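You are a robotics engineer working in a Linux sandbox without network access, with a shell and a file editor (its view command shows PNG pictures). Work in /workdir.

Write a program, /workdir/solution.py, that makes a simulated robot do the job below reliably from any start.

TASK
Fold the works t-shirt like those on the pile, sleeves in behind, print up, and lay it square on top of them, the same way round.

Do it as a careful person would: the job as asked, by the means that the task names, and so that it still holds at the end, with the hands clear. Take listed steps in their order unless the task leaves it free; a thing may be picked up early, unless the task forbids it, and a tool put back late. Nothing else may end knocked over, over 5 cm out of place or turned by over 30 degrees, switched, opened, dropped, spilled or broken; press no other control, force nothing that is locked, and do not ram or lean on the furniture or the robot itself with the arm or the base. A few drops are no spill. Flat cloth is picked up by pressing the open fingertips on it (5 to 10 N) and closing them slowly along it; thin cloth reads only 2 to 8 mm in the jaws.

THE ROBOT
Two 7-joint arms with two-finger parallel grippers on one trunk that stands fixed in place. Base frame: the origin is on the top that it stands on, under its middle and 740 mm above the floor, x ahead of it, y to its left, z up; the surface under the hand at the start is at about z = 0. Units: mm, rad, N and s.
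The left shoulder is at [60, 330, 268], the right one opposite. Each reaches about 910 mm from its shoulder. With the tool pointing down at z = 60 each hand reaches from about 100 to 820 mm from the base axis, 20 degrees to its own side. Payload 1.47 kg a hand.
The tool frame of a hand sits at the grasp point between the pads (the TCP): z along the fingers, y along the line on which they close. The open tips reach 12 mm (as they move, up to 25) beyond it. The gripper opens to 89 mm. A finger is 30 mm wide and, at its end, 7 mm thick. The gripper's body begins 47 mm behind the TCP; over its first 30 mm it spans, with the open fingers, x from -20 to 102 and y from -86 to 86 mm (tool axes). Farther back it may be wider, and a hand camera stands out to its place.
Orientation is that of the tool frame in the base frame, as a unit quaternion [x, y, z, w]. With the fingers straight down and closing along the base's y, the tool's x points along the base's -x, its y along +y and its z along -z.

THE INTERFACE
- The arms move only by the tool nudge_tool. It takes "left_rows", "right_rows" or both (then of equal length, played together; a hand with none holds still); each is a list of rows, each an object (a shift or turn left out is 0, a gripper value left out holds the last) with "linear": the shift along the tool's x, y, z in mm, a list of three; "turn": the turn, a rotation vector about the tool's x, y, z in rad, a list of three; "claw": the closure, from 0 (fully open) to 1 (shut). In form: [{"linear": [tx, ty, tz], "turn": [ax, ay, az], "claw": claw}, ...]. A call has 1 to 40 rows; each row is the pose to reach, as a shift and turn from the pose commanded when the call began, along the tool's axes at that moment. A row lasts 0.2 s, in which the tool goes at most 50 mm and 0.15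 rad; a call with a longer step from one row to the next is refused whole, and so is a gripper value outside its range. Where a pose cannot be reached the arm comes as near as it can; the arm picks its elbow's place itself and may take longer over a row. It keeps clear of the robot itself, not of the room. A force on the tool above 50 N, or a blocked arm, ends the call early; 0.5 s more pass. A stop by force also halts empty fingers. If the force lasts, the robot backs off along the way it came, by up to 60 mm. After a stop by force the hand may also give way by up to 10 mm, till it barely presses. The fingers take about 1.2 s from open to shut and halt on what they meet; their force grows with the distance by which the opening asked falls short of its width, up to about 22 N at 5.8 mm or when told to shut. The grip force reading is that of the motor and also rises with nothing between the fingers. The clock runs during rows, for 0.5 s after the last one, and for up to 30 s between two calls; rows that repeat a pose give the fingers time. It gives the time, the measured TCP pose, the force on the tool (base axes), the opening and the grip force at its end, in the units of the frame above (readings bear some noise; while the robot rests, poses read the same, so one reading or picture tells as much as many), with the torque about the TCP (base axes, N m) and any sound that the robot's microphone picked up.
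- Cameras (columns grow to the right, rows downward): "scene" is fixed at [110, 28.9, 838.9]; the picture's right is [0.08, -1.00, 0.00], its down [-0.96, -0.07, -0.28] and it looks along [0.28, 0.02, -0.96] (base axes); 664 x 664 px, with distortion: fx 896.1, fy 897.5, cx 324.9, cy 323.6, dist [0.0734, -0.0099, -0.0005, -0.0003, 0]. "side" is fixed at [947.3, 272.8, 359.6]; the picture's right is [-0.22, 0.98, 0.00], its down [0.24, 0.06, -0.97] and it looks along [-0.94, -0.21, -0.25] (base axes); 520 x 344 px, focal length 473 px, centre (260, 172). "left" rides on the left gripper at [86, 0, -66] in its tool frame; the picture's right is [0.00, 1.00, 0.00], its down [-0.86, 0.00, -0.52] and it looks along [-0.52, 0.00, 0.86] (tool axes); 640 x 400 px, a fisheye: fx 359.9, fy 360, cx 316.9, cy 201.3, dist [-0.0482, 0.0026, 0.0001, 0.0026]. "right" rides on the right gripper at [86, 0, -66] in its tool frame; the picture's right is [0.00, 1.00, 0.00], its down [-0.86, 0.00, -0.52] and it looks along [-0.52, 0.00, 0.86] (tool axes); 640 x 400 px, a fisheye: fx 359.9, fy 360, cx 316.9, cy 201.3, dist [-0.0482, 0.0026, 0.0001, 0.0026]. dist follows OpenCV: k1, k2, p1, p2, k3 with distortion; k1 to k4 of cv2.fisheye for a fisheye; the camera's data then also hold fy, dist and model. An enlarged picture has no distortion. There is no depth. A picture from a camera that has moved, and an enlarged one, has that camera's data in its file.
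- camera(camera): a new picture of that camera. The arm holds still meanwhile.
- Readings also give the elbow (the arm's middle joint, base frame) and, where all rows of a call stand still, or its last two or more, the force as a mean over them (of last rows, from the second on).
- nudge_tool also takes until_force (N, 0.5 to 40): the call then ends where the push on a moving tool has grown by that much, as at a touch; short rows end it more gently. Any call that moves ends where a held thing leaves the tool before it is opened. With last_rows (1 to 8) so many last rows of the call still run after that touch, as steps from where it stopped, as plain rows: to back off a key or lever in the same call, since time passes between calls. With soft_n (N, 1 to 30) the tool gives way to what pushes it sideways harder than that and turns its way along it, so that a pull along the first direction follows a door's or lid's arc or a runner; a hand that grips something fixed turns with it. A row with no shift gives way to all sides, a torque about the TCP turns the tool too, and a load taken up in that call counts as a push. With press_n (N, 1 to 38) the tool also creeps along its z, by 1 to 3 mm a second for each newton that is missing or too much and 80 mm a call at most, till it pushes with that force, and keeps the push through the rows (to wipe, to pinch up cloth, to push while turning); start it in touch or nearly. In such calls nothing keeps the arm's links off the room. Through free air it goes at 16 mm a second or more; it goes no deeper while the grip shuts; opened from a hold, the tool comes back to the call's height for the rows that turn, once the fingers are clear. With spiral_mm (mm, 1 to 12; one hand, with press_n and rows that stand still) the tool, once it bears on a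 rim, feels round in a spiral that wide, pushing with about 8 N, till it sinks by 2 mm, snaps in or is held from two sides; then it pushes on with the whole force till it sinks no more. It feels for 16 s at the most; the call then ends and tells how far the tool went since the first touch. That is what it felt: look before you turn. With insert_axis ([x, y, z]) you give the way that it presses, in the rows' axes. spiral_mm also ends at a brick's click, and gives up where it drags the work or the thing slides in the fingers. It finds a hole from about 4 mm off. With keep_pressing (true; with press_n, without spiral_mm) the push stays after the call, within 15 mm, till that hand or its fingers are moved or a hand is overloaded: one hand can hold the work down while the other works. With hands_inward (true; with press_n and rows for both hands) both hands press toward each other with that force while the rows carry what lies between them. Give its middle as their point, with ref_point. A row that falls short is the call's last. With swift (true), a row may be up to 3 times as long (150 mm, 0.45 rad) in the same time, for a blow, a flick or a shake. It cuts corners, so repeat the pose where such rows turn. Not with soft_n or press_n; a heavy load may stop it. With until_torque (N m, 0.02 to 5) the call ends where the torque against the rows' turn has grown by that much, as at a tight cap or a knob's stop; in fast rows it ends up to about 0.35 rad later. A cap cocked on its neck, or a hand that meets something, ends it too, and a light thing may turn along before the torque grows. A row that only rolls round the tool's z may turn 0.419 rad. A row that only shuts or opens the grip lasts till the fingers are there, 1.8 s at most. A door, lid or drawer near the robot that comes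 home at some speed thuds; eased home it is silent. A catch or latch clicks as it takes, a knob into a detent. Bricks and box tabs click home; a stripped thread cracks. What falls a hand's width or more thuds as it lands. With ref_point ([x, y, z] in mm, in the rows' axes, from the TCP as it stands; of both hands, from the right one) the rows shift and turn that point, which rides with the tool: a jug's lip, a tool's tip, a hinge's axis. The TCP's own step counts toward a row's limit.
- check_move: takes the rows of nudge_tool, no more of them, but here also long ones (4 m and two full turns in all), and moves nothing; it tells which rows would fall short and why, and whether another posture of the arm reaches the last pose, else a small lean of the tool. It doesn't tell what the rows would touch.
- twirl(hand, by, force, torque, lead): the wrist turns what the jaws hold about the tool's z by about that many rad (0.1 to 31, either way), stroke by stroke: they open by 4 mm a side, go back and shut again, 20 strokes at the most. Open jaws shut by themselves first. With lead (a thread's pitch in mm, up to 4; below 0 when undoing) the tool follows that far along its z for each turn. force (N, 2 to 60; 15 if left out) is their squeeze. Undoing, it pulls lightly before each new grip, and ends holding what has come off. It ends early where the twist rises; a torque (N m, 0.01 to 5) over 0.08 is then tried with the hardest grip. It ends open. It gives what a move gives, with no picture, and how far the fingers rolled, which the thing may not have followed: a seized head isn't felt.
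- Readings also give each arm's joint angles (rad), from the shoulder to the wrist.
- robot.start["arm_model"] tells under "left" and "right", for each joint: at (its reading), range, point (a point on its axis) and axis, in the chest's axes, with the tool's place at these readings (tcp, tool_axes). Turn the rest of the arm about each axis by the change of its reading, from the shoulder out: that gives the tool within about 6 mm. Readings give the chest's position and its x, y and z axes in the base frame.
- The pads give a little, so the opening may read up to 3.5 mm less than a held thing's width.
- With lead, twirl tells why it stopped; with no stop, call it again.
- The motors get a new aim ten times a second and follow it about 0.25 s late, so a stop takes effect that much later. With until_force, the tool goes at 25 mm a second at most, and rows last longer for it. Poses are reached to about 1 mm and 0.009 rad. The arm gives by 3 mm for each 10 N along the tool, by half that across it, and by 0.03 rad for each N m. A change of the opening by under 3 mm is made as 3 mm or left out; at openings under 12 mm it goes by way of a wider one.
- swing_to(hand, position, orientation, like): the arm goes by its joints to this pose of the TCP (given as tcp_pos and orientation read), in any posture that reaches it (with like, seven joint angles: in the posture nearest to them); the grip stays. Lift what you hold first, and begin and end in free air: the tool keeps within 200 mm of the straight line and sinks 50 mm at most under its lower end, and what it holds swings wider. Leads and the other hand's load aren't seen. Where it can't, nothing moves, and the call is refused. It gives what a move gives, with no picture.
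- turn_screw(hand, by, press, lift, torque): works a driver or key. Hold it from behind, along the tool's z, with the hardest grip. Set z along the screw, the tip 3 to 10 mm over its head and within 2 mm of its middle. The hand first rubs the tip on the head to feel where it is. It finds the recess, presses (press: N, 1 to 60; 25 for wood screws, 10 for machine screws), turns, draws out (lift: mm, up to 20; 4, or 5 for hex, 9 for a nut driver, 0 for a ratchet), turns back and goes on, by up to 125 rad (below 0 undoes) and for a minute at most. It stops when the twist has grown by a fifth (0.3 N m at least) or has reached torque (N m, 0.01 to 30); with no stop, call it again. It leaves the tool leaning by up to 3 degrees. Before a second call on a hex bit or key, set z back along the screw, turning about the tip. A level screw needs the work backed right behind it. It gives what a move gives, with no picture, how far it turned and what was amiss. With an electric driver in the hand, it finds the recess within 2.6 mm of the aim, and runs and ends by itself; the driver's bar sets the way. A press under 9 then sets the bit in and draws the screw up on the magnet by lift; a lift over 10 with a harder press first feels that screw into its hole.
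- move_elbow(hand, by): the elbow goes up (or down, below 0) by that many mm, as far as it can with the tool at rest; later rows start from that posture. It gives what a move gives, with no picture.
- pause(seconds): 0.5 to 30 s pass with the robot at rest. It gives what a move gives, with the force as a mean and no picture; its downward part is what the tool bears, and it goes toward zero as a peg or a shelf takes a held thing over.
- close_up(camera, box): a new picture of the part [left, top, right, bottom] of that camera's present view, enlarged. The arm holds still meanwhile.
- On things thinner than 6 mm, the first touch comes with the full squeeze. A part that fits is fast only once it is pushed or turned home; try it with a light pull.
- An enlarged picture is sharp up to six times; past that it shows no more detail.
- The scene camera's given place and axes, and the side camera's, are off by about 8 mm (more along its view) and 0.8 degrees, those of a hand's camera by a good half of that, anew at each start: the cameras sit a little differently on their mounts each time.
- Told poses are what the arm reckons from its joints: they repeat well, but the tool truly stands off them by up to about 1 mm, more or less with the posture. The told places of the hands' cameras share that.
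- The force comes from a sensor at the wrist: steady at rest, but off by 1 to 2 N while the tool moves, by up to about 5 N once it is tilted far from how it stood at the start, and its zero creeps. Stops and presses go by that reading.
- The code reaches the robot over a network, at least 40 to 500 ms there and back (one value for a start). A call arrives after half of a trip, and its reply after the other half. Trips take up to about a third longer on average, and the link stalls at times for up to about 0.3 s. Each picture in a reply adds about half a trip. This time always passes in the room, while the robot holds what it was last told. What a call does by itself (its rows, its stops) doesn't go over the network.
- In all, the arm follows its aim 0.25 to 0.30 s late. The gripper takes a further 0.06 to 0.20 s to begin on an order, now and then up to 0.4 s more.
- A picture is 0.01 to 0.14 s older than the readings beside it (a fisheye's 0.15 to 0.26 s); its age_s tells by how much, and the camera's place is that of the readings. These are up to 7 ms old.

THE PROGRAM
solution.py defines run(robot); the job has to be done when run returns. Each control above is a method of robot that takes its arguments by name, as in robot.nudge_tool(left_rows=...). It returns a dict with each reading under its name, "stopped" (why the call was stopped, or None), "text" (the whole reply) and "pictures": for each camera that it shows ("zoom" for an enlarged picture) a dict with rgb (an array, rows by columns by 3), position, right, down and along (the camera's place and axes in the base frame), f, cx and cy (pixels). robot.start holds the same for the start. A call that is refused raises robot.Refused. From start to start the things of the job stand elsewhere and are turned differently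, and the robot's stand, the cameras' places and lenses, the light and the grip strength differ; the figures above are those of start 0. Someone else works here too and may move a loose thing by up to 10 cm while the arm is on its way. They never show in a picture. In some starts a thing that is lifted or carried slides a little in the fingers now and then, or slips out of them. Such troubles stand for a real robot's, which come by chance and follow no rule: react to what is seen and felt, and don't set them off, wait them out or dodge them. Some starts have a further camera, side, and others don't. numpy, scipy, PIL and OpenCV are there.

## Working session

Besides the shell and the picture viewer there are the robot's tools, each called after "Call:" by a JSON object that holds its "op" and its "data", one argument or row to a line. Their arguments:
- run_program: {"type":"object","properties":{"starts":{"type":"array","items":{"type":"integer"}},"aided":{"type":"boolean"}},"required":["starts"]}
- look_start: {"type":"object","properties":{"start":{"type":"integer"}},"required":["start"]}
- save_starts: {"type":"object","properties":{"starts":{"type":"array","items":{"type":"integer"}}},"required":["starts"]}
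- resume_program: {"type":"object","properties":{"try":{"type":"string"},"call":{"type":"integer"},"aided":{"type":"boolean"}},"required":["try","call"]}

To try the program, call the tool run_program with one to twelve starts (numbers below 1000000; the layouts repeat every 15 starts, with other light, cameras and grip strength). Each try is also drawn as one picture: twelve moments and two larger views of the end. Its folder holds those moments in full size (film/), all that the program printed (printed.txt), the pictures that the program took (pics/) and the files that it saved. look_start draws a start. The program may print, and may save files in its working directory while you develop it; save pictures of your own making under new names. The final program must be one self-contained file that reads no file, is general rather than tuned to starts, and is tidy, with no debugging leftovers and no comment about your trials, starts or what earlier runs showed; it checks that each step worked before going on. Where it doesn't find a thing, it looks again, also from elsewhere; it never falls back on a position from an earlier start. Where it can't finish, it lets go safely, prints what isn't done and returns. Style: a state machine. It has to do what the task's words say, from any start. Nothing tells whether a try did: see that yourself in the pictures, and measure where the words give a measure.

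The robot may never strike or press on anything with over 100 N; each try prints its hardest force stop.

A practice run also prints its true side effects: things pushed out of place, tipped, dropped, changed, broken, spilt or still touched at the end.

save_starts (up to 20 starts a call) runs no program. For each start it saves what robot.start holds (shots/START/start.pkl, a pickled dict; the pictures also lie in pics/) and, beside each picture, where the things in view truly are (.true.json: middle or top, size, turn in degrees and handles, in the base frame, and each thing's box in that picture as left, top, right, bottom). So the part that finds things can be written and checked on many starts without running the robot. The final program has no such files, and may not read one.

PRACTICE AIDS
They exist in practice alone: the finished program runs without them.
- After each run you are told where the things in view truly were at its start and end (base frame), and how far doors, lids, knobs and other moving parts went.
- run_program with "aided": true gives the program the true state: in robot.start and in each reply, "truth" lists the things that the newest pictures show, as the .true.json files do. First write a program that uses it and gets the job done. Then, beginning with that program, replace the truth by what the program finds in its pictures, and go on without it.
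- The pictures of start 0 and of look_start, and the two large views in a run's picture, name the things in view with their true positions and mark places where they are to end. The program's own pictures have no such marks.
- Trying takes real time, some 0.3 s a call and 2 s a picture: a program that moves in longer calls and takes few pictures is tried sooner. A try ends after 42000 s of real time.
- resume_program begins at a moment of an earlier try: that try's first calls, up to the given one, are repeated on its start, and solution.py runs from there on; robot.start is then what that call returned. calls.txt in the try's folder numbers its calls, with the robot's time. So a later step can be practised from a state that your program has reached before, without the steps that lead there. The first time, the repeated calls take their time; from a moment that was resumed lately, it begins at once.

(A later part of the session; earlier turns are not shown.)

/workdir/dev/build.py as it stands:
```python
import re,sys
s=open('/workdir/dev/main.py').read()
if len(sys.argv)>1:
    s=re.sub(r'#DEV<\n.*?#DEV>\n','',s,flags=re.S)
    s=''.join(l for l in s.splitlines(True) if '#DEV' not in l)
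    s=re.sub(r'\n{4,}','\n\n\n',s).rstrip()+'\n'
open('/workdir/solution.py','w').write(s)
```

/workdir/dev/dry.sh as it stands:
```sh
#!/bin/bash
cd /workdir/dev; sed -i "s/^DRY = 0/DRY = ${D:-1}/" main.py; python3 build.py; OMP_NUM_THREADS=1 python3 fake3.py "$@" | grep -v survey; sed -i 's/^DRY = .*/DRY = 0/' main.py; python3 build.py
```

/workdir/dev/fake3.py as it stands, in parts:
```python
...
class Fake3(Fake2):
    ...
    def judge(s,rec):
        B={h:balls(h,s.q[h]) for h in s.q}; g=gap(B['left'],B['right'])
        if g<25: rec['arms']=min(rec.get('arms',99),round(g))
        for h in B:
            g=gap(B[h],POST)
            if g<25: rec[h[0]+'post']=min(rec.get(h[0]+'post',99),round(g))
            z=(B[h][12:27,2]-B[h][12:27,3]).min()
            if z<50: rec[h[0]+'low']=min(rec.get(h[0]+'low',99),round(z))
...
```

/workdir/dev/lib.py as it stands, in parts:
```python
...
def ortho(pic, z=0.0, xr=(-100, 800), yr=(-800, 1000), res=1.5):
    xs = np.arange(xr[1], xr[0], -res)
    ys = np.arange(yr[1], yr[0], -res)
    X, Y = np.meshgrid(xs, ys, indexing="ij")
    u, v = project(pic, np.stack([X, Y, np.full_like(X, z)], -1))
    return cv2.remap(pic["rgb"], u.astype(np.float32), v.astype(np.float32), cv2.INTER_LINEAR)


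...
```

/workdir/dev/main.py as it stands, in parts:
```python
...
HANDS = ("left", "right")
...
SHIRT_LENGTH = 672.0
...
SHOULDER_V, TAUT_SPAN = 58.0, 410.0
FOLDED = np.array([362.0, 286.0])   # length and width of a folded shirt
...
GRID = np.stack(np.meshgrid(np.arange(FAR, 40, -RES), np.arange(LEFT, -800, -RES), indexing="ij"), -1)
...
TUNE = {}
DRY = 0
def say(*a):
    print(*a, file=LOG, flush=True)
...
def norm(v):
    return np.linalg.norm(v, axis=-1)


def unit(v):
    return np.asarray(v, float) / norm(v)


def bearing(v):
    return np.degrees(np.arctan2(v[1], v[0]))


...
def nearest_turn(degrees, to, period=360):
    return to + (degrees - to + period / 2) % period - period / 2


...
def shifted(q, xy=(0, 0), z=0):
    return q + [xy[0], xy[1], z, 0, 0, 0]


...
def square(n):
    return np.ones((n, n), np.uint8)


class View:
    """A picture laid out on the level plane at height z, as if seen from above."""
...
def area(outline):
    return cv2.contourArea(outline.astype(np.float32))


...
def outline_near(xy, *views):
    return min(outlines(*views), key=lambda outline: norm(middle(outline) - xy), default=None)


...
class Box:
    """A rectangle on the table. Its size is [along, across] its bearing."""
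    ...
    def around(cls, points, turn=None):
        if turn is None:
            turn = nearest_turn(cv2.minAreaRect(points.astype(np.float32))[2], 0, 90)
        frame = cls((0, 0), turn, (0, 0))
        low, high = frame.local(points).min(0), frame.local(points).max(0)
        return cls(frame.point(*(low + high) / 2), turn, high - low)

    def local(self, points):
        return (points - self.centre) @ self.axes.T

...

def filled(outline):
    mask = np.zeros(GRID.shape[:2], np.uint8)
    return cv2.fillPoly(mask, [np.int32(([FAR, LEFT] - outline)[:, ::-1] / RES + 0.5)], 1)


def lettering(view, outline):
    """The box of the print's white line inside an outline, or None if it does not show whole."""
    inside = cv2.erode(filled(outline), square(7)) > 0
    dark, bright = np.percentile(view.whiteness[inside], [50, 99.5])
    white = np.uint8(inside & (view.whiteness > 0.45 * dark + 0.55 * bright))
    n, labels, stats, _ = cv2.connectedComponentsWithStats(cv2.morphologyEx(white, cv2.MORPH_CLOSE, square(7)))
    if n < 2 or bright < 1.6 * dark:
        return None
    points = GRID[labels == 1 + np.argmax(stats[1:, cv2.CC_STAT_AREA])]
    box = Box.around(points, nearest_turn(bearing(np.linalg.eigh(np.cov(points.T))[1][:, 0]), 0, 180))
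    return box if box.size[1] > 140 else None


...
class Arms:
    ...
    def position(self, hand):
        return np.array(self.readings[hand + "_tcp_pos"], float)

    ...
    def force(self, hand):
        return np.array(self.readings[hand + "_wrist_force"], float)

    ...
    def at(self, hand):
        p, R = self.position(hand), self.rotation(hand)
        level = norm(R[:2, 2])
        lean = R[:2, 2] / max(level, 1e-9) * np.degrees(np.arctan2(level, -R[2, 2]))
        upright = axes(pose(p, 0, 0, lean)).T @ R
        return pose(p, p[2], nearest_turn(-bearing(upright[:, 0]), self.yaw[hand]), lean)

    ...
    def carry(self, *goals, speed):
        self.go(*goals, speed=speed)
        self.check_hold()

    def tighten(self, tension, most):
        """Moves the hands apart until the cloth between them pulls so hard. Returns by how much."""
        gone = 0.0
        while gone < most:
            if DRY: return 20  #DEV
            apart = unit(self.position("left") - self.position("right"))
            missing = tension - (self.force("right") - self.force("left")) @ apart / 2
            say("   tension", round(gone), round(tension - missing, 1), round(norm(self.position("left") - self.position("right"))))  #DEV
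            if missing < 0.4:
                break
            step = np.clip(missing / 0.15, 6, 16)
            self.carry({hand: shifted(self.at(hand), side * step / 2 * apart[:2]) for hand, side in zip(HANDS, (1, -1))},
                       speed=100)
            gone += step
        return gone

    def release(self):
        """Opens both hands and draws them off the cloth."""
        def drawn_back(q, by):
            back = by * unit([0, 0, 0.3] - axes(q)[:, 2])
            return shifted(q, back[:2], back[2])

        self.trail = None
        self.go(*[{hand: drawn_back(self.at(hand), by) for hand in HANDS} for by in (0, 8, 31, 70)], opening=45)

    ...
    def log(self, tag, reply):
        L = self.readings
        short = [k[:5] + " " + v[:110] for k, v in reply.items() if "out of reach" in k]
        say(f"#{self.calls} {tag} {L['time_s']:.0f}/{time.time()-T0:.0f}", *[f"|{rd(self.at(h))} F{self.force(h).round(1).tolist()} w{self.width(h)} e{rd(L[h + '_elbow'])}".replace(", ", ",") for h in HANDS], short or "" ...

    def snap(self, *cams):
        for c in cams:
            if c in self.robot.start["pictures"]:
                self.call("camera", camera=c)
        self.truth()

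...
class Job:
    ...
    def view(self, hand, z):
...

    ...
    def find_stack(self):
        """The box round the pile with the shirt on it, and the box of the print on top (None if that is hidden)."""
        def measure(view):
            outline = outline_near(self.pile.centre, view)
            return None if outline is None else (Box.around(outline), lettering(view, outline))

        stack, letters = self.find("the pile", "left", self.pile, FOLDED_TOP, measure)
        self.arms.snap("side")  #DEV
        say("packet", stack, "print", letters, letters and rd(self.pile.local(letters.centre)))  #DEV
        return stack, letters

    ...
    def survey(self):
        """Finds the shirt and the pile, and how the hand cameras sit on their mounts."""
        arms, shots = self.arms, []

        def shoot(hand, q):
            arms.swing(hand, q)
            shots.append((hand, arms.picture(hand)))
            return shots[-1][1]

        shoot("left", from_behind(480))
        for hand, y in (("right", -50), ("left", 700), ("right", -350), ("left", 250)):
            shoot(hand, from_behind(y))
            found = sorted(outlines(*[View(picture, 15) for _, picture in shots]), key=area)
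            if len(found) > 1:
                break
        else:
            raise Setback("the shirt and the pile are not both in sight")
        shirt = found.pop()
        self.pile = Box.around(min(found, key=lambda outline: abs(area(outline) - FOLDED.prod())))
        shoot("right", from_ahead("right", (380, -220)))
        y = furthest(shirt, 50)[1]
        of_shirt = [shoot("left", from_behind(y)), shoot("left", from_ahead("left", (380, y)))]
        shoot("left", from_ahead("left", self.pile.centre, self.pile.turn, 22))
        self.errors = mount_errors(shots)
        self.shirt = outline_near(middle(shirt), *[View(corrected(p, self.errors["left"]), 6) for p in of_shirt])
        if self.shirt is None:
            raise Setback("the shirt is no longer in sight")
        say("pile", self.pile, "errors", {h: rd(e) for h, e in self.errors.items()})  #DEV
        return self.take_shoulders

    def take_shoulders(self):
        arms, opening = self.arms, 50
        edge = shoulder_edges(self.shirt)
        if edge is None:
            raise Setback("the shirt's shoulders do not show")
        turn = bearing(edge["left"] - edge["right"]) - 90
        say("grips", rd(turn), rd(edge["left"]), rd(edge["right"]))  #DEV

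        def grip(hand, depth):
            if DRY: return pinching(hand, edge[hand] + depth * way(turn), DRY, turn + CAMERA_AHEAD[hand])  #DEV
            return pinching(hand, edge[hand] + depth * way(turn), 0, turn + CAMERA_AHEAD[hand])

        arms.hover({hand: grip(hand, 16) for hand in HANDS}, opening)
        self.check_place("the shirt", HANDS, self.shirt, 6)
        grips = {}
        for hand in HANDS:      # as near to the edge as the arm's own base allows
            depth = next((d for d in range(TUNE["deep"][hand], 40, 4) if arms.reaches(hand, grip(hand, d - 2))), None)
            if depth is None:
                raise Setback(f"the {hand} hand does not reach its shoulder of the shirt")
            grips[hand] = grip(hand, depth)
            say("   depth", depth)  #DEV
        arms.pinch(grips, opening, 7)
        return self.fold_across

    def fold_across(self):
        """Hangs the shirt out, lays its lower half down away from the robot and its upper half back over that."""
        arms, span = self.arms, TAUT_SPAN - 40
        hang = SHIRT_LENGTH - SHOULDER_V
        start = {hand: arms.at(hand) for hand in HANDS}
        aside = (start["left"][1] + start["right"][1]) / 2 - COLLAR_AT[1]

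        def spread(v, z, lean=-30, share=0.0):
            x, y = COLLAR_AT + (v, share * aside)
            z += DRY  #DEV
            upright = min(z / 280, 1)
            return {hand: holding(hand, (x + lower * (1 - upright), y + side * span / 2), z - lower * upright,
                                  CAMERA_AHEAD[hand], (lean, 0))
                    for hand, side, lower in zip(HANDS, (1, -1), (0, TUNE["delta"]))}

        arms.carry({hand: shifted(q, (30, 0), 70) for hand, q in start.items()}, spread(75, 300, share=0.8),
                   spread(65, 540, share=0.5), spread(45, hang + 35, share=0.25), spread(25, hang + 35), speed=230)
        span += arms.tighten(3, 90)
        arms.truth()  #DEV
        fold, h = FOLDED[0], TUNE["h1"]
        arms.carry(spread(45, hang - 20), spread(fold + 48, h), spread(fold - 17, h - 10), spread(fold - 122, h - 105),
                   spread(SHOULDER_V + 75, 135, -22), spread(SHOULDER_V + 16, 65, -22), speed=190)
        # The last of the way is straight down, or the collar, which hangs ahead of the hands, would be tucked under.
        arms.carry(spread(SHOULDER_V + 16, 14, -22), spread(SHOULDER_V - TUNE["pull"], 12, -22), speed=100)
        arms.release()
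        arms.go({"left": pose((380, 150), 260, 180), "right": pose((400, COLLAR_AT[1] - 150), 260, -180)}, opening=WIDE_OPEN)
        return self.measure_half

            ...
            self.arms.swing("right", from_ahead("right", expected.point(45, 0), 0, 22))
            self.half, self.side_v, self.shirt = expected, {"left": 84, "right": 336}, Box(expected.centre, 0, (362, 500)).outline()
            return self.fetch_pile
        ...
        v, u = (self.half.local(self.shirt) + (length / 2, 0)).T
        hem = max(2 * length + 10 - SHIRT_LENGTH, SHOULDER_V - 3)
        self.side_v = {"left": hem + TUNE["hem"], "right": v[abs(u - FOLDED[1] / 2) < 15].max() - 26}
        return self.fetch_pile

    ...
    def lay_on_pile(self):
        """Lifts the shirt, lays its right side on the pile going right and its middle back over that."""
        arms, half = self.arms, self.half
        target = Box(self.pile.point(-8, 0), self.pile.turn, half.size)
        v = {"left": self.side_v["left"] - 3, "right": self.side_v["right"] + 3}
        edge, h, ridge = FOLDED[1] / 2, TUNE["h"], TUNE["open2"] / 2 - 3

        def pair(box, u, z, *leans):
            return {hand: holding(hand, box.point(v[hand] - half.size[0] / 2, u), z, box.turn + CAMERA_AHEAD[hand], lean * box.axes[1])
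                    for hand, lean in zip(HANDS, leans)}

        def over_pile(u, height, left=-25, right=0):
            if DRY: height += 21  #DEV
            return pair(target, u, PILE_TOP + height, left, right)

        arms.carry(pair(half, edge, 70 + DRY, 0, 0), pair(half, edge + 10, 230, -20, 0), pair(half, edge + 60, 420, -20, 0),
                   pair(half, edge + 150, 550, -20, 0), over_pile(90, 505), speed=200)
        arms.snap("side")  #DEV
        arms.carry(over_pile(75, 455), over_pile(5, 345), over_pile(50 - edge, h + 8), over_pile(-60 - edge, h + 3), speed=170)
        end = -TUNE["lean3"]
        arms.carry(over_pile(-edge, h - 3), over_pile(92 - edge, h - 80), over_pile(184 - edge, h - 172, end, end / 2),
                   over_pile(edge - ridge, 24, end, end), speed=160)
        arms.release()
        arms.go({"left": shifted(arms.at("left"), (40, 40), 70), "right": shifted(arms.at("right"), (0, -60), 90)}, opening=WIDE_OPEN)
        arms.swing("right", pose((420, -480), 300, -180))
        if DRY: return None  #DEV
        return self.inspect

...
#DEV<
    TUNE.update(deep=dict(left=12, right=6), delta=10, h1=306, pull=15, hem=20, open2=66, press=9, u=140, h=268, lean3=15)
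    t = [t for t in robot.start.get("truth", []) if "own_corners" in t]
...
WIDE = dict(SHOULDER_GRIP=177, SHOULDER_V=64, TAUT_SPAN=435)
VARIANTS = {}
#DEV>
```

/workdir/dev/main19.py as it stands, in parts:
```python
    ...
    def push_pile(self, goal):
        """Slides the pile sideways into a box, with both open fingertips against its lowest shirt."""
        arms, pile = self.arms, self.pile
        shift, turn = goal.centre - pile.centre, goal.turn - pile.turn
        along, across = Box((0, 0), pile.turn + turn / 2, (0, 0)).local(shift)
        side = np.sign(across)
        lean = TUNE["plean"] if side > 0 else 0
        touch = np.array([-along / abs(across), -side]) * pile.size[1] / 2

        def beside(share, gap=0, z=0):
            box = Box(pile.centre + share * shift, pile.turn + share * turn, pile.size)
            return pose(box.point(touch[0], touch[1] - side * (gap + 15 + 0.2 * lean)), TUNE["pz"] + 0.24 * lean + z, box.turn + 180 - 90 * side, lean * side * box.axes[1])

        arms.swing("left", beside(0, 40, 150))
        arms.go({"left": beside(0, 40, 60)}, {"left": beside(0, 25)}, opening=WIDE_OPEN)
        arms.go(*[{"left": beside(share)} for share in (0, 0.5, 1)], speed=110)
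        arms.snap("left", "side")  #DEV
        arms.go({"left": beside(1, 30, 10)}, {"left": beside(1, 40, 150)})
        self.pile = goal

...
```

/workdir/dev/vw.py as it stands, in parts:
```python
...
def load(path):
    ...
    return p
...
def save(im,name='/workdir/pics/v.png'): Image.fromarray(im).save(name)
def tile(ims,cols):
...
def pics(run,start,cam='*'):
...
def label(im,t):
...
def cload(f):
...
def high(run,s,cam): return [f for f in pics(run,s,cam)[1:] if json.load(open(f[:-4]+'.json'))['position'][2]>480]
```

```bash
cd /workdir; cat > /tmp/a.py <<'E'
from vw import *
import os; os.chdir('/tmp')
import main as M, ast
for s in (30,32,33,34,35,37,38,39,41,42,44):
    L=open(f'/workdir/runs/020_start{s}/log.txt').read().split('\n')
    i=[k for k,l in enumerate(L) if l.startswith('packet')][0]
    t=[l for l in L[:i] if 'truth' in l][-1].split()
    T=[l for l in L[:i] if 'tpile' in l and ', 29]' in l]
    x,y,_,a=map(float,re.findall(r'-?[\d.]+',T[-1])); B=M.Box((x,y),a-90,(372,286))
    f=lambda k:B.local(np.array(ast.literal_eval(t[k]),float)[...,:2]).round().astype(int).tolist()
    print(s,'own',f(1),'neck',f(2),'corners',f(4),L[i][7:45])
E
dev/py /tmp/a.py; python3 - <<'E'
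import json
d=json.load(open('/workdir/shots/0/pics/000_scene.true.json'))
for t in d['things']: print(t)
E
```

```text
30 own [[-59, -23], [-74, 30], [-67, -53], [-64, 51]] neck [-161, -8] corners [[188, -131], [188, 128], [-162, 109], [-156, -148]] Box([405, 151] -5.6 [368, 287]) print 
32 own [[-69, 3], [-119, 80], [-67, -42], [-76, 16]] neck [-171, 10] corners [[174, -128], [158, 136], [-167, 144], [-164, -137]] Box([387, 156] -4.7 [366, 290]) print 
33 own [[-42, 9], [-92, 81], [-69, -25], [-54, 20]] neck [-170, -6] corners [[204, -117], [179, 138], [-155, 135], [-168, -131]] Box([399, 158] -4.0 [392, 288]) print 
34 own [[-72, 13], [-85, 87], [-56, -42], [-49, 18]] neck [-165, 5] corners [[163, -135], [170, 134], [-158, 147], [-165, -134]] Box([388, 129] -6.5 [374, 287]) print 
35 own [[-76, -13], [-98, 68], [-61, -49], [-50, 39]] neck [-171, 2] corners [[175, -129], [159, 134], [-170, 138], [-171, -142]] Box([394, 140] -4.8 [377, 286]) print 
37 own [[-67, -6], [-77, 57], [-67, -30], [-72, 36]] neck [-154, -1] corners [[-151, -151], [187, -128], [176, 130], [-167, 134]] Box([407, 151] 4.0 [367, 289]) print B
38 own [[-48, 13], [-75, 86], [-56, -35], [-68, 51]] neck [-146, -3] corners [[191, -124], [179, 131], [-171, 125], [-166, -128]] Box([390, 142] -4.6 [371, 285]) print 
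39 own [[-24, -2], [-79, 71], [-60, -47], [-38, 41]] neck [-170, 2] corners [[201, -111], [184, 138], [-171, 125], [-160, -128]] Box([396, 147] -4.8 [390, 284]) print 
41 own [[-69, -5], [-121, 74], [-64, -48], [-46, 9]] neck [-163, 7] corners [[168, -137], [168, 137], [-166, 145], [-154, -150]] Box([394, 147] -3.9 [366, 299]) print 
42 own [[-78, -18], [-94, 75], [-65, -41], [-72, 27]] neck [-166, 18] corners [[184, -117], [166, 140], [-170, 133], [-170, -137]] Box([391, 140] -4.8 [373, 292]) print 
44 own [[-102, -33], [-66, 58], [-59, -28], [-45, 31]] neck [-164, 17] corners [[-162, -135], [172, -106], [166, 135], [-164, 146]] Box([409, 136] 6.3 [375, 294]) print B
{'name': 'blue works t-shirt', 'centre': [329.0, 128.0, 12.0], 'corners': [[169.0, -106.0, 15.0], [611.0, -99.0, 10.0], [572.0, 330.0, 2.0], [193.0, 444.0, 7.0]], 'top_z': 56.0, 'own_corners': [[611.0, -99.0, 10.0], [572.0, 330.0, 2.0], [193.0, 444.0, 7.0], [191.0, -84.0, 40.0]], 'lies_open': 0.56, 'neck': [181.0, 147.0, 2.0], 'box': [-20, 77, 480, 538]}
```

```bash
cd /workdir; cat > /tmp/a.py <<'E'
from vw import *
ims=[]
for r,s in ((20,32),(20,38),(22,55),(22,59),(22,47),(22,50),(22,52),(22,58)):
    im=ortho(cload(high(r,s,'right')[-1]),10,(200,400),(-560,-60),0.7)
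    ims.append(label(np.clip(im*1.4,0,255).astype(np.uint8),s))
save(tile(ims,2))
E
dev/py /tmp/a.py
```

```text
(no output)
```

View /workdir/pics/v.png

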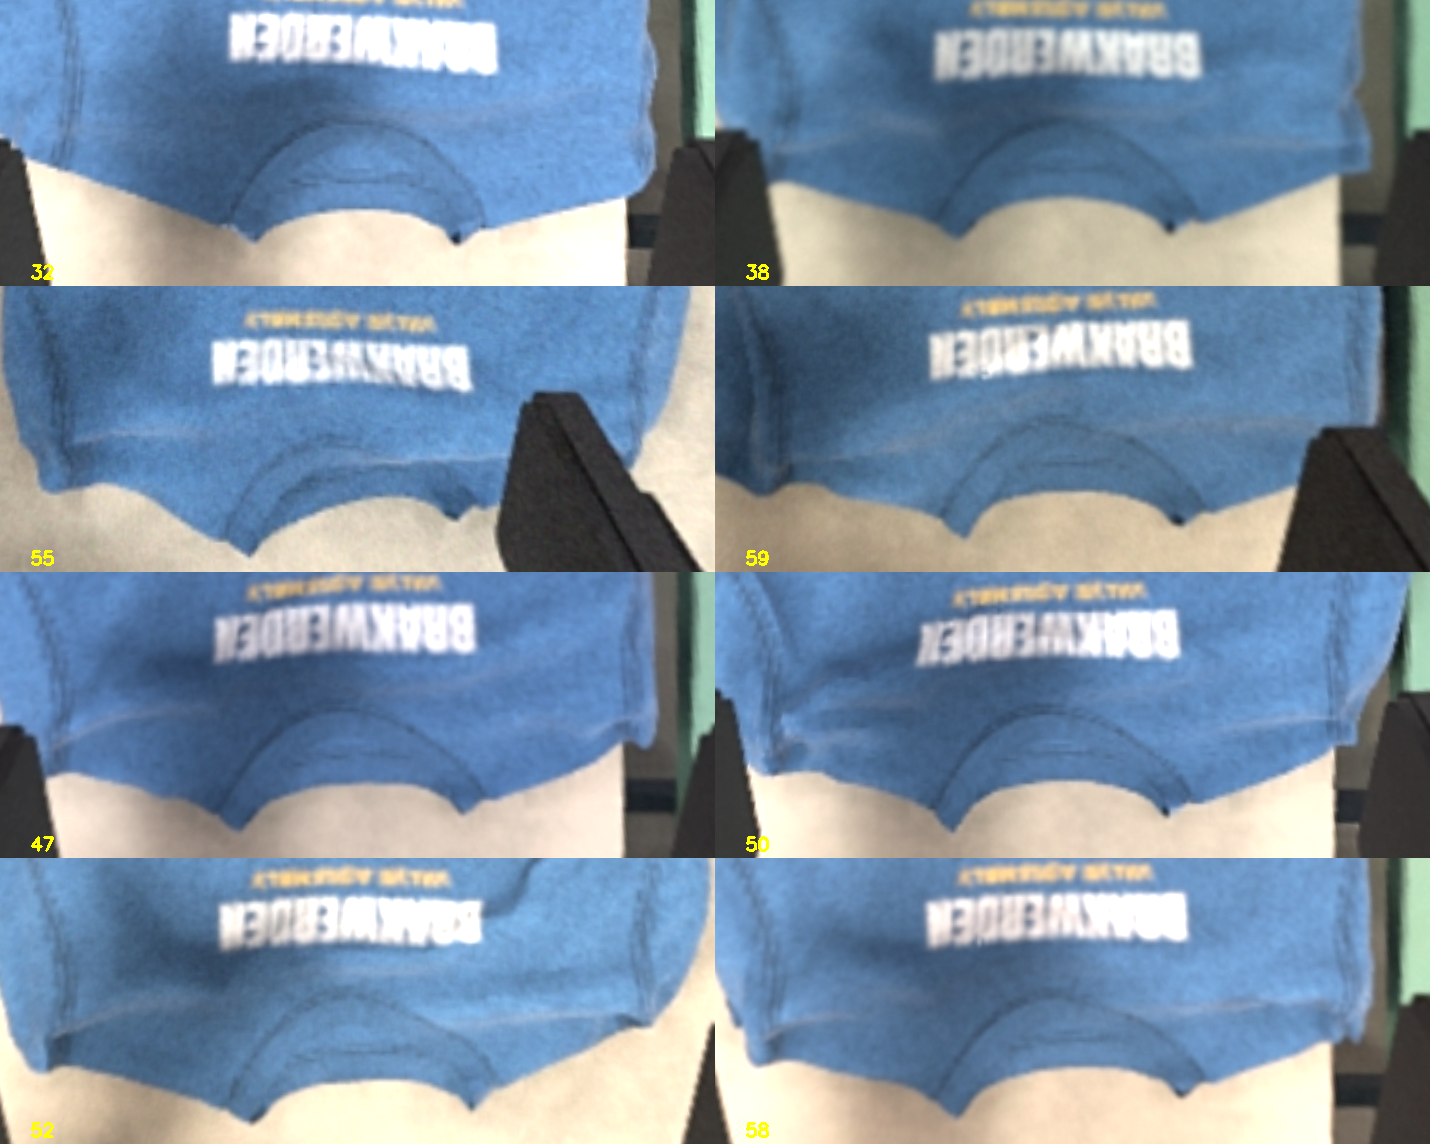

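View /workdir/runs/022_start55/film.png

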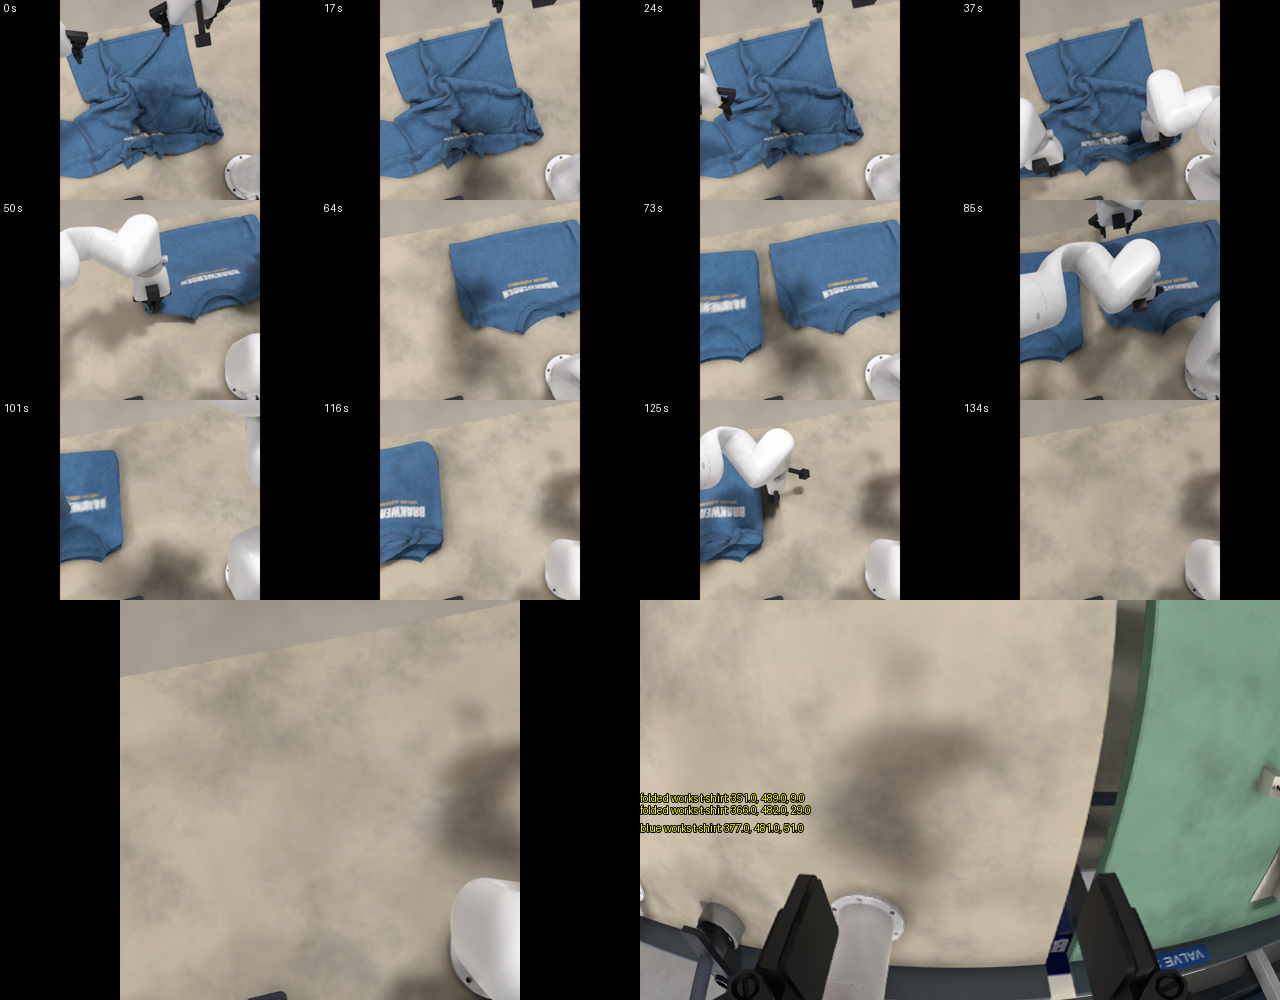

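```bash
cd /workdir; cat > /tmp/a.py <<'E'
from vw import *
import os; os.chdir('/tmp')
import main as M
from main import *
def lettering2(view, outline):
    inside = cv2.erode(filled(outline), square(7)) > 0
    background = cv2.blur(cv2.morphologyEx(view.whiteness, cv2.MORPH_OPEN, square(29)), (15, 15))
    contrast = view.whiteness / (background + 5)
    dark, bright = np.percentile(contrast[inside], [50, 99.5])
    white = np.uint8(inside & (contrast > 0.45 * dark + 0.55 * bright))
    n, labels, stats, _ = cv2.connectedComponentsWithStats(cv2.morphologyEx(white, cv2.MORPH_CLOSE, square(7)))
    if n < 2 or bright < 1.6 * dark:
        return None
    points = GRID[labels == 1 + np.argmax(stats[1:, cv2.CC_STAT_AREA])]
    box = Box.around(points, nearest_turn(bearing(np.linalg.eigh(np.cov(points.T))[1][:, 0]), 0, 180))
    return box if box.size[1] > 140 else None
def lettering3(view, outline):
    inside = cv2.erode(filled(outline), square(7)) > 0
    background = cv2.medianBlur(np.uint8(view.whiteness), 75)
    contrast = view.whiteness / (background + 5.0)
    dark, bright = np.percentile(contrast[inside], [50, 99.5])
    white = np.uint8(inside & (contrast > 0.5 * dark + 0.5 * bright))
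    n, labels, stats, _ = cv2.connectedComponentsWithStats(cv2.morphologyEx(white, cv2.MORPH_CLOSE, np.ones((3,11),np.uint8)))
    if n < 2 or bright < 1.5 * dark:
        return None
    points = GRID[labels == 1 + np.argmax(stats[1:, cv2.CC_STAT_AREA])]
    box = Box.around(points, nearest_turn(bearing(np.linalg.eigh(np.cov(points.T))[1][:, 0]), 0, 180))
    return box if box.size[1] > 140 else None
for r in (20,22):
  for d in sorted(glob.glob(f'/workdir/runs/{r:03d}_start*')):
    s=int(d.split('start')[1])
    if s in (31,48): continue
    hr=high(r,s,'right'); lo=[f for f in pics(r,s,'right')[1:] if f not in hr][0]
    for f,z,xy in [(f,10,(400,-300)) for f in hr if f>lo]+[(high(r,s,'left')[-2],56,(400,140))]:
        v=M.View(cload(f),z); o=M.outline_near(np.array(xy),v)
        print(s,z,*[str(fn(v,o)).ljust(36) for fn in (M.lettering,lettering2,lettering3)])
E
dev/py /tmp/a.py
```

```text
30 10 Box([357, -297] -0.2 [33, 180])      Box([357, -296] 0.1 [33, 182])       Box([357, -296] 0.4 [33, 182])      
30 56 Box([339, 166] -9.1 [35, 183])       Box([339, 166] -9.1 [35, 184])       Box([339, 166] -8.8 [35, 184])      
32 10 Box([372, -315] -3.6 [34, 185])      Box([372, -314] -3.3 [34, 186])      Box([371, -314] -2.9 [35, 187])     
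32 56 Box([337, 169] -9.3 [35, 182])       Box([337, 169] -8.9 [36, 183])       Box([336, 169] -8.9 [36, 183])      
33 10 Box([351, -306] -4.2 [34, 182])      Box([350, -304] -3.1 [37, 185])      Box([350, -305] -3.0 [37, 187])     
33 56 Box([340, 164] -6.6 [36, 182])       Box([340, 164] -6.5 [35, 183])       Box([340, 164] -6.5 [36, 183])      
34 10 Box([369, -304] -0.8 [34, 180])      Box([368, -304] 0.3 [35, 182])       Box([368, -304] 0.4 [35, 182])      
34 56 Box([333, 143] -7.9 [35, 181])       Box([334, 143] -7.7 [36, 181])       Box([333, 143] -7.7 [36, 181])      
35 10 Box([358, -309] -2.4 [33, 178])      Box([354, -308] 0.5 [34, 179])       Box([354, -308] 0.5 [34, 180])      
35 56 Box([341, 150] -4.9 [36, 182])       Box([341, 150] -4.5 [36, 183])       Box([340, 150] -4.4 [37, 183])      
37 10 Box([363, -305] -2.3 [32, 186])      Box([363, -303] -1.8 [34, 188])      Box([362, -303] -1.9 [35, 189])     
37 56 Box([344, 153] 1.3 [34, 186])        Box([344, 153] 1.2 [34, 188])        Box([344, 152] 1.1 [35, 188])       
38 10 Box([363, -308] -0.5 [32, 183])      Box([362, -307] -0.1 [35, 185])      Box([362, -307] -0.2 [35, 185])     
38 56 Box([327, 152] -8.8 [35, 179])       Box([327, 152] -8.5 [35, 180])       Box([327, 152] -8.4 [36, 180])      
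39 10 Box([331, -313] -3.6 [33, 159])      Box([331, -301] -3.0 [36, 183])      Box([331, -301] -2.9 [35, 185])     
39 56 Box([342, 164] -4.1 [35, 177])       Box([342, 164] -3.9 [35, 178])       Box([343, 164] -4.0 [37, 178])      
41 10 Box([360, -305] -3.9 [35, 185])      Box([359, -304] -2.5 [36, 186])      Box([359, -304] -2.3 [36, 185])     
41 56 Box([343, 164] -6.8 [36, 176])       Box([343, 165] -6.4 [36, 178])       Box([343, 165] -6.5 [36, 178])      
42 10 Box([355, -315] -2.8 [33, 184])      Box([353, -315] -1.1 [35, 186])      Box([353, -314] -1.1 [35, 188])     
42 56 Box([339, 155] -5.3 [36, 181])       Box([339, 155] -5.2 [36, 182])       Box([339, 155] -5.1 [36, 182])      
44 10 Box([362, -304] -1.1 [35, 185])      Box([362, -302] -0.3 [36, 188])      Box([362, -302] -0.1 [36, 188])     
44 56 Box([356, 135] 7.0 [37, 184])        Box([356, 136] 6.9 [37, 186])        Box([356, 136] 6.9 [38, 186])       
45 10 Box([356, -297] 0.8 [34, 180])       Box([356, -296] 1.4 [35, 182])       Box([356, -296] 1.7 [35, 182])      
45 56 Box([350, 144] -6.2 [37, 182])       Box([350, 144] -5.9 [38, 183])       Box([350, 144] -6.0 [38, 183])      
46 10 Box([363, -316] -0.7 [33, 188])      Box([361, -316] 0.9 [35, 188])       Box([361, -316] 1.1 [37, 188])      
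46 56 Box([322, 152] -5.9 [38, 183])       Box([322, 152] -5.6 [37, 184])       Box([322, 152] -5.6 [38, 184])      
47 10 Box([361, -302] 0.4 [34, 179])       Box([360, -301] 2.3 [36, 181])       Box([359, -301] 2.3 [38, 181])      
47 56 Box([353, 149] -2.8 [60, 184])       Box([354, 148] -4.6 [59, 184])       Box([343, 149] -4.4 [38, 185])      
49 10 Box([349, -299] -0.1 [32, 182])      Box([348, -299] 0.3 [33, 182])       Box([348, -299] 0.2 [33, 183])      
49 56 Box([338, 137] -4.6 [35, 182])       Box([337, 137] -4.5 [35, 182])       Box([337, 137] -4.6 [35, 182])      
50 10 Box([355, -296] 1.6 [33, 175])       Box([354, -293] 2.1 [33, 182])       Box([354, -293] 2.1 [33, 182])      
50 56 Box([347, 156] -5.7 [35, 180])       Box([347, 156] -5.7 [35, 181])       Box([347, 156] -5.6 [36, 182])      
52 10 Box([357, -306] -1.4 [31, 180])      Box([355, -305] 0.4 [34, 182])       Box([355, -305] 0.5 [34, 183])      
52 56 Box([362, 134] 1.9 [37, 182])        Box([361, 134] 1.9 [35, 182])        Box([362, 134] 1.9 [37, 182])       
53 10 Box([357, -300] 2.4 [35, 181])       Box([356, -299] 3.6 [36, 184])       Box([356, -299] 3.9 [37, 184])      
53 56 Box([337, 180] -7.9 [36, 180])       Box([337, 180] -7.9 [37, 181])       Box([337, 180] -7.9 [37, 181])      
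55 10 None                                 Box([348, -300] -1.7 [31, 178])      Box([348, -300] -1.6 [31, 178])     
55 10 Box([346, -299] -1.5 [32, 179])      Box([346, -299] -1.5 [33, 181])      Box([345, -299] -1.3 [33, 181])     
55 56 Box([342, 130] -6.4 [35, 176])       Box([342, 131] -6.2 [35, 178])       Box([342, 131] -6.4 [35, 178])      
57 10 Box([351, -310] -2.3 [30, 161])      Box([360, -298] -0.8 [51, 185])      Box([350, -299] -0.9 [34, 183])     
57 56 Box([343, 172] -7.3 [35, 182])       Box([343, 172] -7.1 [35, 183])       Box([343, 172] -6.9 [36, 182])      
58 10 Box([359, -300] 0.0 [32, 180])       Box([358, -299] 1.3 [34, 181])       Box([358, -299] 1.3 [34, 181])      
58 56 Box([340, 146] -5.7 [35, 180])       Box([340, 146] -5.7 [35, 181])       Box([340, 147] -5.5 [36, 181])      
59 10 None                                 Box([356, -302] 2.7 [35, 182])       Box([356, -302] 2.8 [35, 182])      
59 10 Box([357, -302] 3.1 [36, 181])       Box([357, -301] 3.1 [36, 182])       Box([357, -301] 3.0 [36, 182])      
59 56 Box([353, 156] 4.2 [34, 182])        Box([353, 157] 4.1 [34, 184])        Box([352, 157] 3.9 [35, 184])       
```

```bash
cd /workdir; python3 - <<'E'
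s=open('dev/main.py').read()
def rep(a,b):
    global s
    assert s.count(a)==1,(s.count(a),a)
    s=s.replace(a,b)
a=s.index('    dark, bright = np.percentile(view.whiteness'); b=s.index('    points = GRID[labels')
s=s[:a]+'''    contrast = view.whiteness / (cv2.medianBlur(np.uint8(view.whiteness), 75) + 5.0)
    dark, bright = np.percentile(contrast[inside], [50, 99.5])
    white = np.uint8(inside & (contrast > (dark + bright) / 2))
    words = cv2.morphologyEx(white, cv2.MORPH_CLOSE, np.ones((3, 11), np.uint8))
    n, labels, stats, _ = cv2.connectedComponentsWithStats(words)
    if n < 2 or bright < 1.5 * dark:
        return None
'''+s[b:]
rep('return box if box.size[1] > 140 else None','return box if box.size[1] > 165 else None')
a=s.index('    def tighten('); b=s.index('    def release(')
s=s[:a]+'''    def tighten(self, tension, most):
        """Moves the hands apart until the cloth between them pulls so hard, or begins to slide. Returns by how much."""
        gone, before = 0.0, 0.0
        while gone < most:
            if DRY: return 20  #DEV
            apart = unit(self.position("left") - self.position("right"))
            pull = (self.force("right") - self.force("left")) @ apart / 2
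            say("   tension", round(gone), round(pull, 1), round(norm(self.position("left") - self.position("right"))))  #DEV
            if pull > tension - 0.35 or tension / 2 < pull < before:
                break
            step = np.clip((tension - pull) / 0.15, 5, 14)
            self.carry({hand: shifted(self.at(hand), side * step / 2 * apart[:2])
                        for hand, side in zip(HANDS, (1, -1))}, speed=100)
            gone, before = gone + step, pull
        return gone

'''+s[b:]
rep('arms.tighten(3, 90)','arms.tighten(TUNE["T"], 80)')
rep('arms, opening = self.arms, 50','arms, opening = self.arms, TUNE["open1"]')
rep('''        hem = max(2 * length + 10 - SHIRT_LENGTH, SHOULDER_V - 3)
        self.side_v = {"left": hem + TUNE["hem"], "right": v[abs(u - FOLDED[1] / 2) < 15].max() - 26}
''','''        fold = v[abs(u - FOLDED[1] / 2) < 15].max()
        hem = 2 * fold + 25 - SHIRT_LENGTH      # the bend of the fold takes up some of the length
        self.side_v = {"left": max(hem + TUNE["hem"], SHOULDER_V + 4), "right": fold - 26}
''')
rep('''        shirt = found.pop()
        self.pile = Box.around(min(found, key=lambda outline: abs(area(outline) - FOLDED.prod())))
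''','''        self.pile = Box.around(found.pop(np.argmin([unlike_pile(outline) for outline in found])))
        shirt = found[-1]
''')
rep('''def filled(outline):''','''def unlike_pile(outline):
    """By how much area an outline differs from a folded shirt's rectangle."""
    return abs(area(outline) - FOLDED.prod()) + Box.around(outline).size.prod() - area(outline)


def filled(outline):''')
rep('''        arms.snap("side")  #DEV
        arms.carry(over_pile(75, 455)''','''        arms.snap("left", "side")  #DEV
        arms.carry(over_pile(75, 455)''')
rep('''        end = -TUNE["lean3"]
        arms.carry(over_pile(-edge, h - 3), over_pile(92 - edge, h - 80), over_pile(184 - edge, h - 172, end, end / 2),
''','''        arms.snap("left", "scene")  #DEV
        end, b = -TUNE["lean3"], TUNE["bulge"]
        arms.carry(over_pile(-edge, h - 3), over_pile(92 + 0.6 * b - edge, h - 80 + 0.8 * b), over_pile(184 + 0.6 * b - edge, h - 172 + 0.8 * b, end, end / 2),
''')
a=s.index('    TUNE.update(deep='); b=s.index('\n',a)
s=s[:a]+'    TUNE.update(deep=dict(left=12, right=6), delta=12, h1=304, pull=15, hem=8, open2=66, press=9, u=139, h=268, lean3=15, T=2.4, open1=50, bulge=0)'+s[b:]
rep('VARIANTS = {}','''VARIANTS = {0: {}, 1: dict(T=1.8), 2: dict(bulge=25), 3: dict(T=1.8, open1=62), 4: dict(bulge=25, open1=62), 5: dict(T=1.8, bulge=25),
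  7: dict(open1=62), 8: dict(T=1.8, bulge=25, open1=62), 10: dict(bulge=25), 12: dict(T=1.8), 13: dict(open1=62), 14: dict(T=1.8, bulge=25, open1=62)}''')
open('dev/main.py','w').write(s)
E
dev/dry.sh 0 1 2 3 5 7 8 10 12 13 14
```

```text
== 0 ['goal Box([395, 135] -9.0 [335, 263]) 8']
== 1 ['goal Box([395, 135] -9.0 [334, 265]) 17']
== 2 ['goal Box([395, 135] -9.0 [336, 266]) 9']
== 3 ['goal Box([395, 135] -9.0 [335, 265]) 5']
== 5 ['goal Box([395, 135] -9.0 [336, 265]) 9']
== 7 ['goal Box([395, 130] -1.0 [334, 264]) -11']
== 8 ['goal Box([395, 135] -9.0 [333, 262]) 16']
== 10 ['goal Box([395, 135] -9.0 [334, 266]) 15']
== 12 ['goal Box([395, 135] -9.0 [333, 261]) 10']
== 13 ['goal Box([395, 135] -9.0 [335, 263]) 15']
== 14 ['goal Box([395, 130] 2.2 [333, 263]) -10']
  lay_on_pile#29 {arms: 7}
  lay_on_pile#30 {arms: 20}
```

```bash
cd /workdir; sed -i 's/{"left": 84, "right": 336}/{"left": 62, "right": 326}/' dev/main.py; dev/dry.sh 0 1 2 3 7 8 14; for s in 46 55 59 47; do echo "--- $s"; grep -B1 -E "^==|e\[-(8[5-9]|9[0-9]|1[0-9][0-9])," runs/022_start$s/log.txt | grep -E "^==|e\[-(8[5-9]|9[0-9]|1[0-9][0-9])," | grep -B1 "^#" | cut -c1-200; done; sed -n '/== lay_on_pile/,/== inspect/p' runs/022_start46/log.txt | cut -c1-200
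```

```text
== 0 ['goal Box([395, 135] -9.0 [335, 263]) 8']
== 1 ['goal Box([395, 135] -9.0 [334, 265]) 17']
== 2 ['goal Box([395, 135] -9.0 [336, 266]) 9']
== 3 ['goal Box([395, 135] -9.0 [335, 265]) 5']
== 7 ['goal Box([395, 130] -1.0 [334, 264]) -11']
  lay_on_pile#29 {arms: 13}
== 8 ['goal Box([395, 135] -9.0 [333, 262]) 16']
== 14 ['goal Box([395, 130] 2.2 [333, 263]) -10']
  lay_on_pile#29 {arms: -4}
  lay_on_pile#30 {arms: 5}
--- 46
== take_shoulders
#16 nudge 24/86 |[149,209,117,184,-27,4] F[-0.6,0.5,0.1] w50.0 e[-102,330,518] |[173,-122,118,-176,-22,-2] F[0.2,0.2,-0.5] w50.0 e[-27,-346,552]   
#17 move_ 25/88 |[150,208,118,184,-27,4] F[-0.1,-0.1,0.3] w50.0 e[-90,349,525] |[173,-122,119,-176,-22,-2] F[0.3,0.1,-0.2] w50.0 e[-27,-346,552] ['left  row 1']  
#22 nudge 27/99 |[146,208,72,184,-23,-2] F[-0.2,0.0,0.0] w50.0 e[-89,356,525] |[162,-122,73,-176,-22,-2] F[0.4,-0.1,-0.4] w50.0 e[1,-331,560]   
--- 55
== take_shoulders
#16 nudge 29/102 |[182,111,118,182,-20,-1] F[0.1,-0.5,0.0] w50.0 e[-28,343,552] |[192,-219,118,-178,-20,-3] F[0.2,-0.1,-0.1] w50.0 e[-97,-316,520]   
#17 move_ 30/106 |[182,111,118,182,-20,-1] F[0.2,-0.5,-0.1] w50.0 e[-28,343,552] |[192,-219,118,-178,-20,-3] F[0.1,0.1,0.0] w50.0 e[-88,-335,526] ['right row 1']  
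--- 59
== take_shoulders
#16 nudge 31/106 |[162,209,118,185,-25,2] F[0.0,-0.2,0.1] w50.0 e[-98,328,520] |[187,-119,118,-175,-19,-2] F[-0.2,-0.2,0.1] w50.0 e[-26,-343,553]   
#17 move_ 32/109 |[163,209,118,185,-25,2] F[0.2,-0.2,0.1] w50.0 e[-88,346,526] |[188,-118,118,-175,-19,-1] F[-0.1,-0.2,0.2] w50.0 e[-26,-343,553] ['left  row 1']  
--- 47
== take_shoulders
#16 nudge 32/114 |[171,226,117,178,-25,3] F[-0.3,-0.1,0.3] w50.0 e[-91,325,524] |[158,-103,118,-182,-22,1] F[0.3,-0.1,-0.2] w50.0 e[-31,-349,551]   
== lay_on_pile
#53 nudge 93/2226 |[282,261,560,174,-3,-24] F[1.0,0.0,-1.3] w7.2 e[-25,434,534] |[519,211,553,-186,33,39] F[-1.8,-0.4,-1.0] w6.0 e[197,-252,520]   
#55 nudge 97/2449 |[249,-32,333,174,-2,-25] F[0.4,0.4,-1.2] w7.2 e[-13,397,549] |[500,-66,333,-186,0,0] F[-0.1,0.4,-0.6] w6.0 e[155,-315,550]   
#56 nudge 101/2687 |[280,278,86,174,-5,-14] F[0.9,-0.1,0.0] w7.2 e[-57,403,532] |[528,245,86,-186,14,3] F[-0.9,0.0,0.3] w6.0 e[267,-139,365]   
#57 nudge 104/2813 |[284,292,154,174,-12,-13] F[0.0,0.1,-0.2] w45.2 e[-62,406,529] |[516,241,154,-186,14,4] F[0.1,0.8,0.3] w44.8 e[259,-150,396]   
#58 nudge 106/2820 |[324,332,225,174,-12,-13] F[-0.1,0.1,0.0] w88.4 e[-44,399,538] |[516,181,245,-186,14,4] F[-0.3,0.4,-0.1] w88.4 e[247,-205,463]   
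#59 swing 109/2829 |[324,332,225,174,-12,-13] F[-0.2,0.1,0.1] w88.4 e[-44,398,538] |[420,-480,300,-180,0,0] F[-0.2,0.2,-0.3] w88.4 e[24,-318,563]   
== inspect
```

```bash
cd /workdir; cp dev/fake3.py /tmp/fake3_orig.py; python3 - <<'E'
s=open('/workdir/dev/fake3.py').read()
s=s.replace("        if g<25: rec['arms']=min(rec.get('arms',99),round(g))","""        if g<min(25,rec.get('arms',99)):
            a,b=B['left'],B['right']; D=np.linalg.norm(a[:,None,:3]-b[None,:,:3],axis=-1)-a[:,None,3]-b[None,:,3]; i,j=np.unravel_index(D.argmin(),D.shape)
            rec['arms']=round(g); rec['where']=(int(i),a[i,:3].round().tolist(),int(j),b[j,:3].round().tolist())""")
open('/workdir/dev/fake3.py','w').write(s)
E
dev/dry.sh 7 14;  sed -n '/== lay_on_pile/,/== inspect/p' runs/022_start59/log.txt | cut -c1-260
```

```text
== 7 ['goal Box([395, 130] -1.0 [334, 264]) -11']
  lay_on_pile#29 {arms: 13, where: (22, [346.0, 301.0, 411.0], 22, [456.0, 225.0, 415.0])}
== 14 ['goal Box([395, 130] 2.2 [333, 263]) -10']
  lay_on_pile#29 {arms: -4, where: (22, [344.0, 286.0, 411.0], 22, [447.0, 232.0, 414.0])}
  lay_on_pile#30 {arms: 5, where: (22, [358.0, 299.0, 434.0], 22, [447.0, 212.0, 444.0])}
== lay_on_pile
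#55 nudge 102/2259 |[297,245,561,187,2,-25] F[3.2,0.3,-1.6] w7.2 e[-34,432,531] |[539,251,550,-173,38,46] F[-3.5,-0.3,0.8] w6.5 e[216,-235,503]   
#57 nudge 107/2512 |[330,-49,333,187,3,-25] F[1.1,0.3,-0.7] w7.2 e[27,359,562] |[588,-29,334,-174,0,0] F[-0.8,0.1,0.0] w6.1 e[258,-281,485]   
#58 nudge 112/2831 |[294,261,87,187,0,-15] F[1.2,-0.2,0.6] w7.2 e[-54,402,533] |[540,280,85,-173,22,11] F[-0.7,-1.2,2.1] w6.1 e[264,-135,362]   
#59 nudge 114/2994 |[295,274,155,187,-11,-12] F[0.1,-0.3,-0.2] w45.2 e[-53,402,534] |[520,269,148,-173,22,11] F[-0.1,-0.1,0.4] w45.2 e[257,-157,409]   
#60 nudge 116/2998 |[334,315,224,187,-11,-12] F[0.0,-0.1,0.1] w88.7 e[-39,394,541] |[520,209,236,-173,22,11] F[0.4,-0.4,0.5] w88.7 e[239,-212,474]   
#61 swing 119/3009 |[334,315,224,187,-11,-12] F[0.2,-0.2,-0.1] w88.7 e[-40,394,541] |[420,-479,300,-180,0,0] F[-0.1,-0.2,0.4] w88.7 e[26,-317,563]   
== inspect
```

```bash
cd /workdir; python3 - <<'E'
s=open('dev/main.py').read()
def rep(a,b):
    global s
    assert s.count(a)==1,(s.count(a),a)
    s=s.replace(a,b)
a=s.index('        end, b = -TUNE'); b=s.index('        arms.release()',a)
s=s[:a]+'''        b = TUNE["bulge"]
        arms.carry(over_pile(-edge, h - 3), over_pile(92 + 0.6 * b - edge, h - 80 + 0.8 * b), over_pile(184 + 0.6 * b - edge, h - 172 + 0.8 * b, -8),
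                   over_pile(edge - ridge, 24, -15), speed=160)
'''+s[b:]
rep('def over_pile(u, height, left=-25, right=0):','def over_pile(u, height, right_lean=0):')
rep('PILE_TOP + height, left, right)','PILE_TOP + height, -25, right_lean)')
rep(' lean3=15,','')
open('dev/main.py','w').write(s)
E
dev/dry.sh 0 1 2 3 7 8 14
```

```text
== 0 ['goal Box([395, 135] -9.0 [335, 263]) 8']
== 1 ['goal Box([395, 135] -9.0 [334, 265]) 17']
== 2 ['goal Box([395, 135] -9.0 [336, 266]) 9']
== 3 ['goal Box([395, 135] -9.0 [335, 265]) 5']
== 7 ['goal Box([395, 130] -1.0 [334, 264]) -11']
== 8 ['goal Box([395, 135] -9.0 [333, 262]) 16']
== 14 ['goal Box([395, 130] 2.2 [333, 263]) -10']
```

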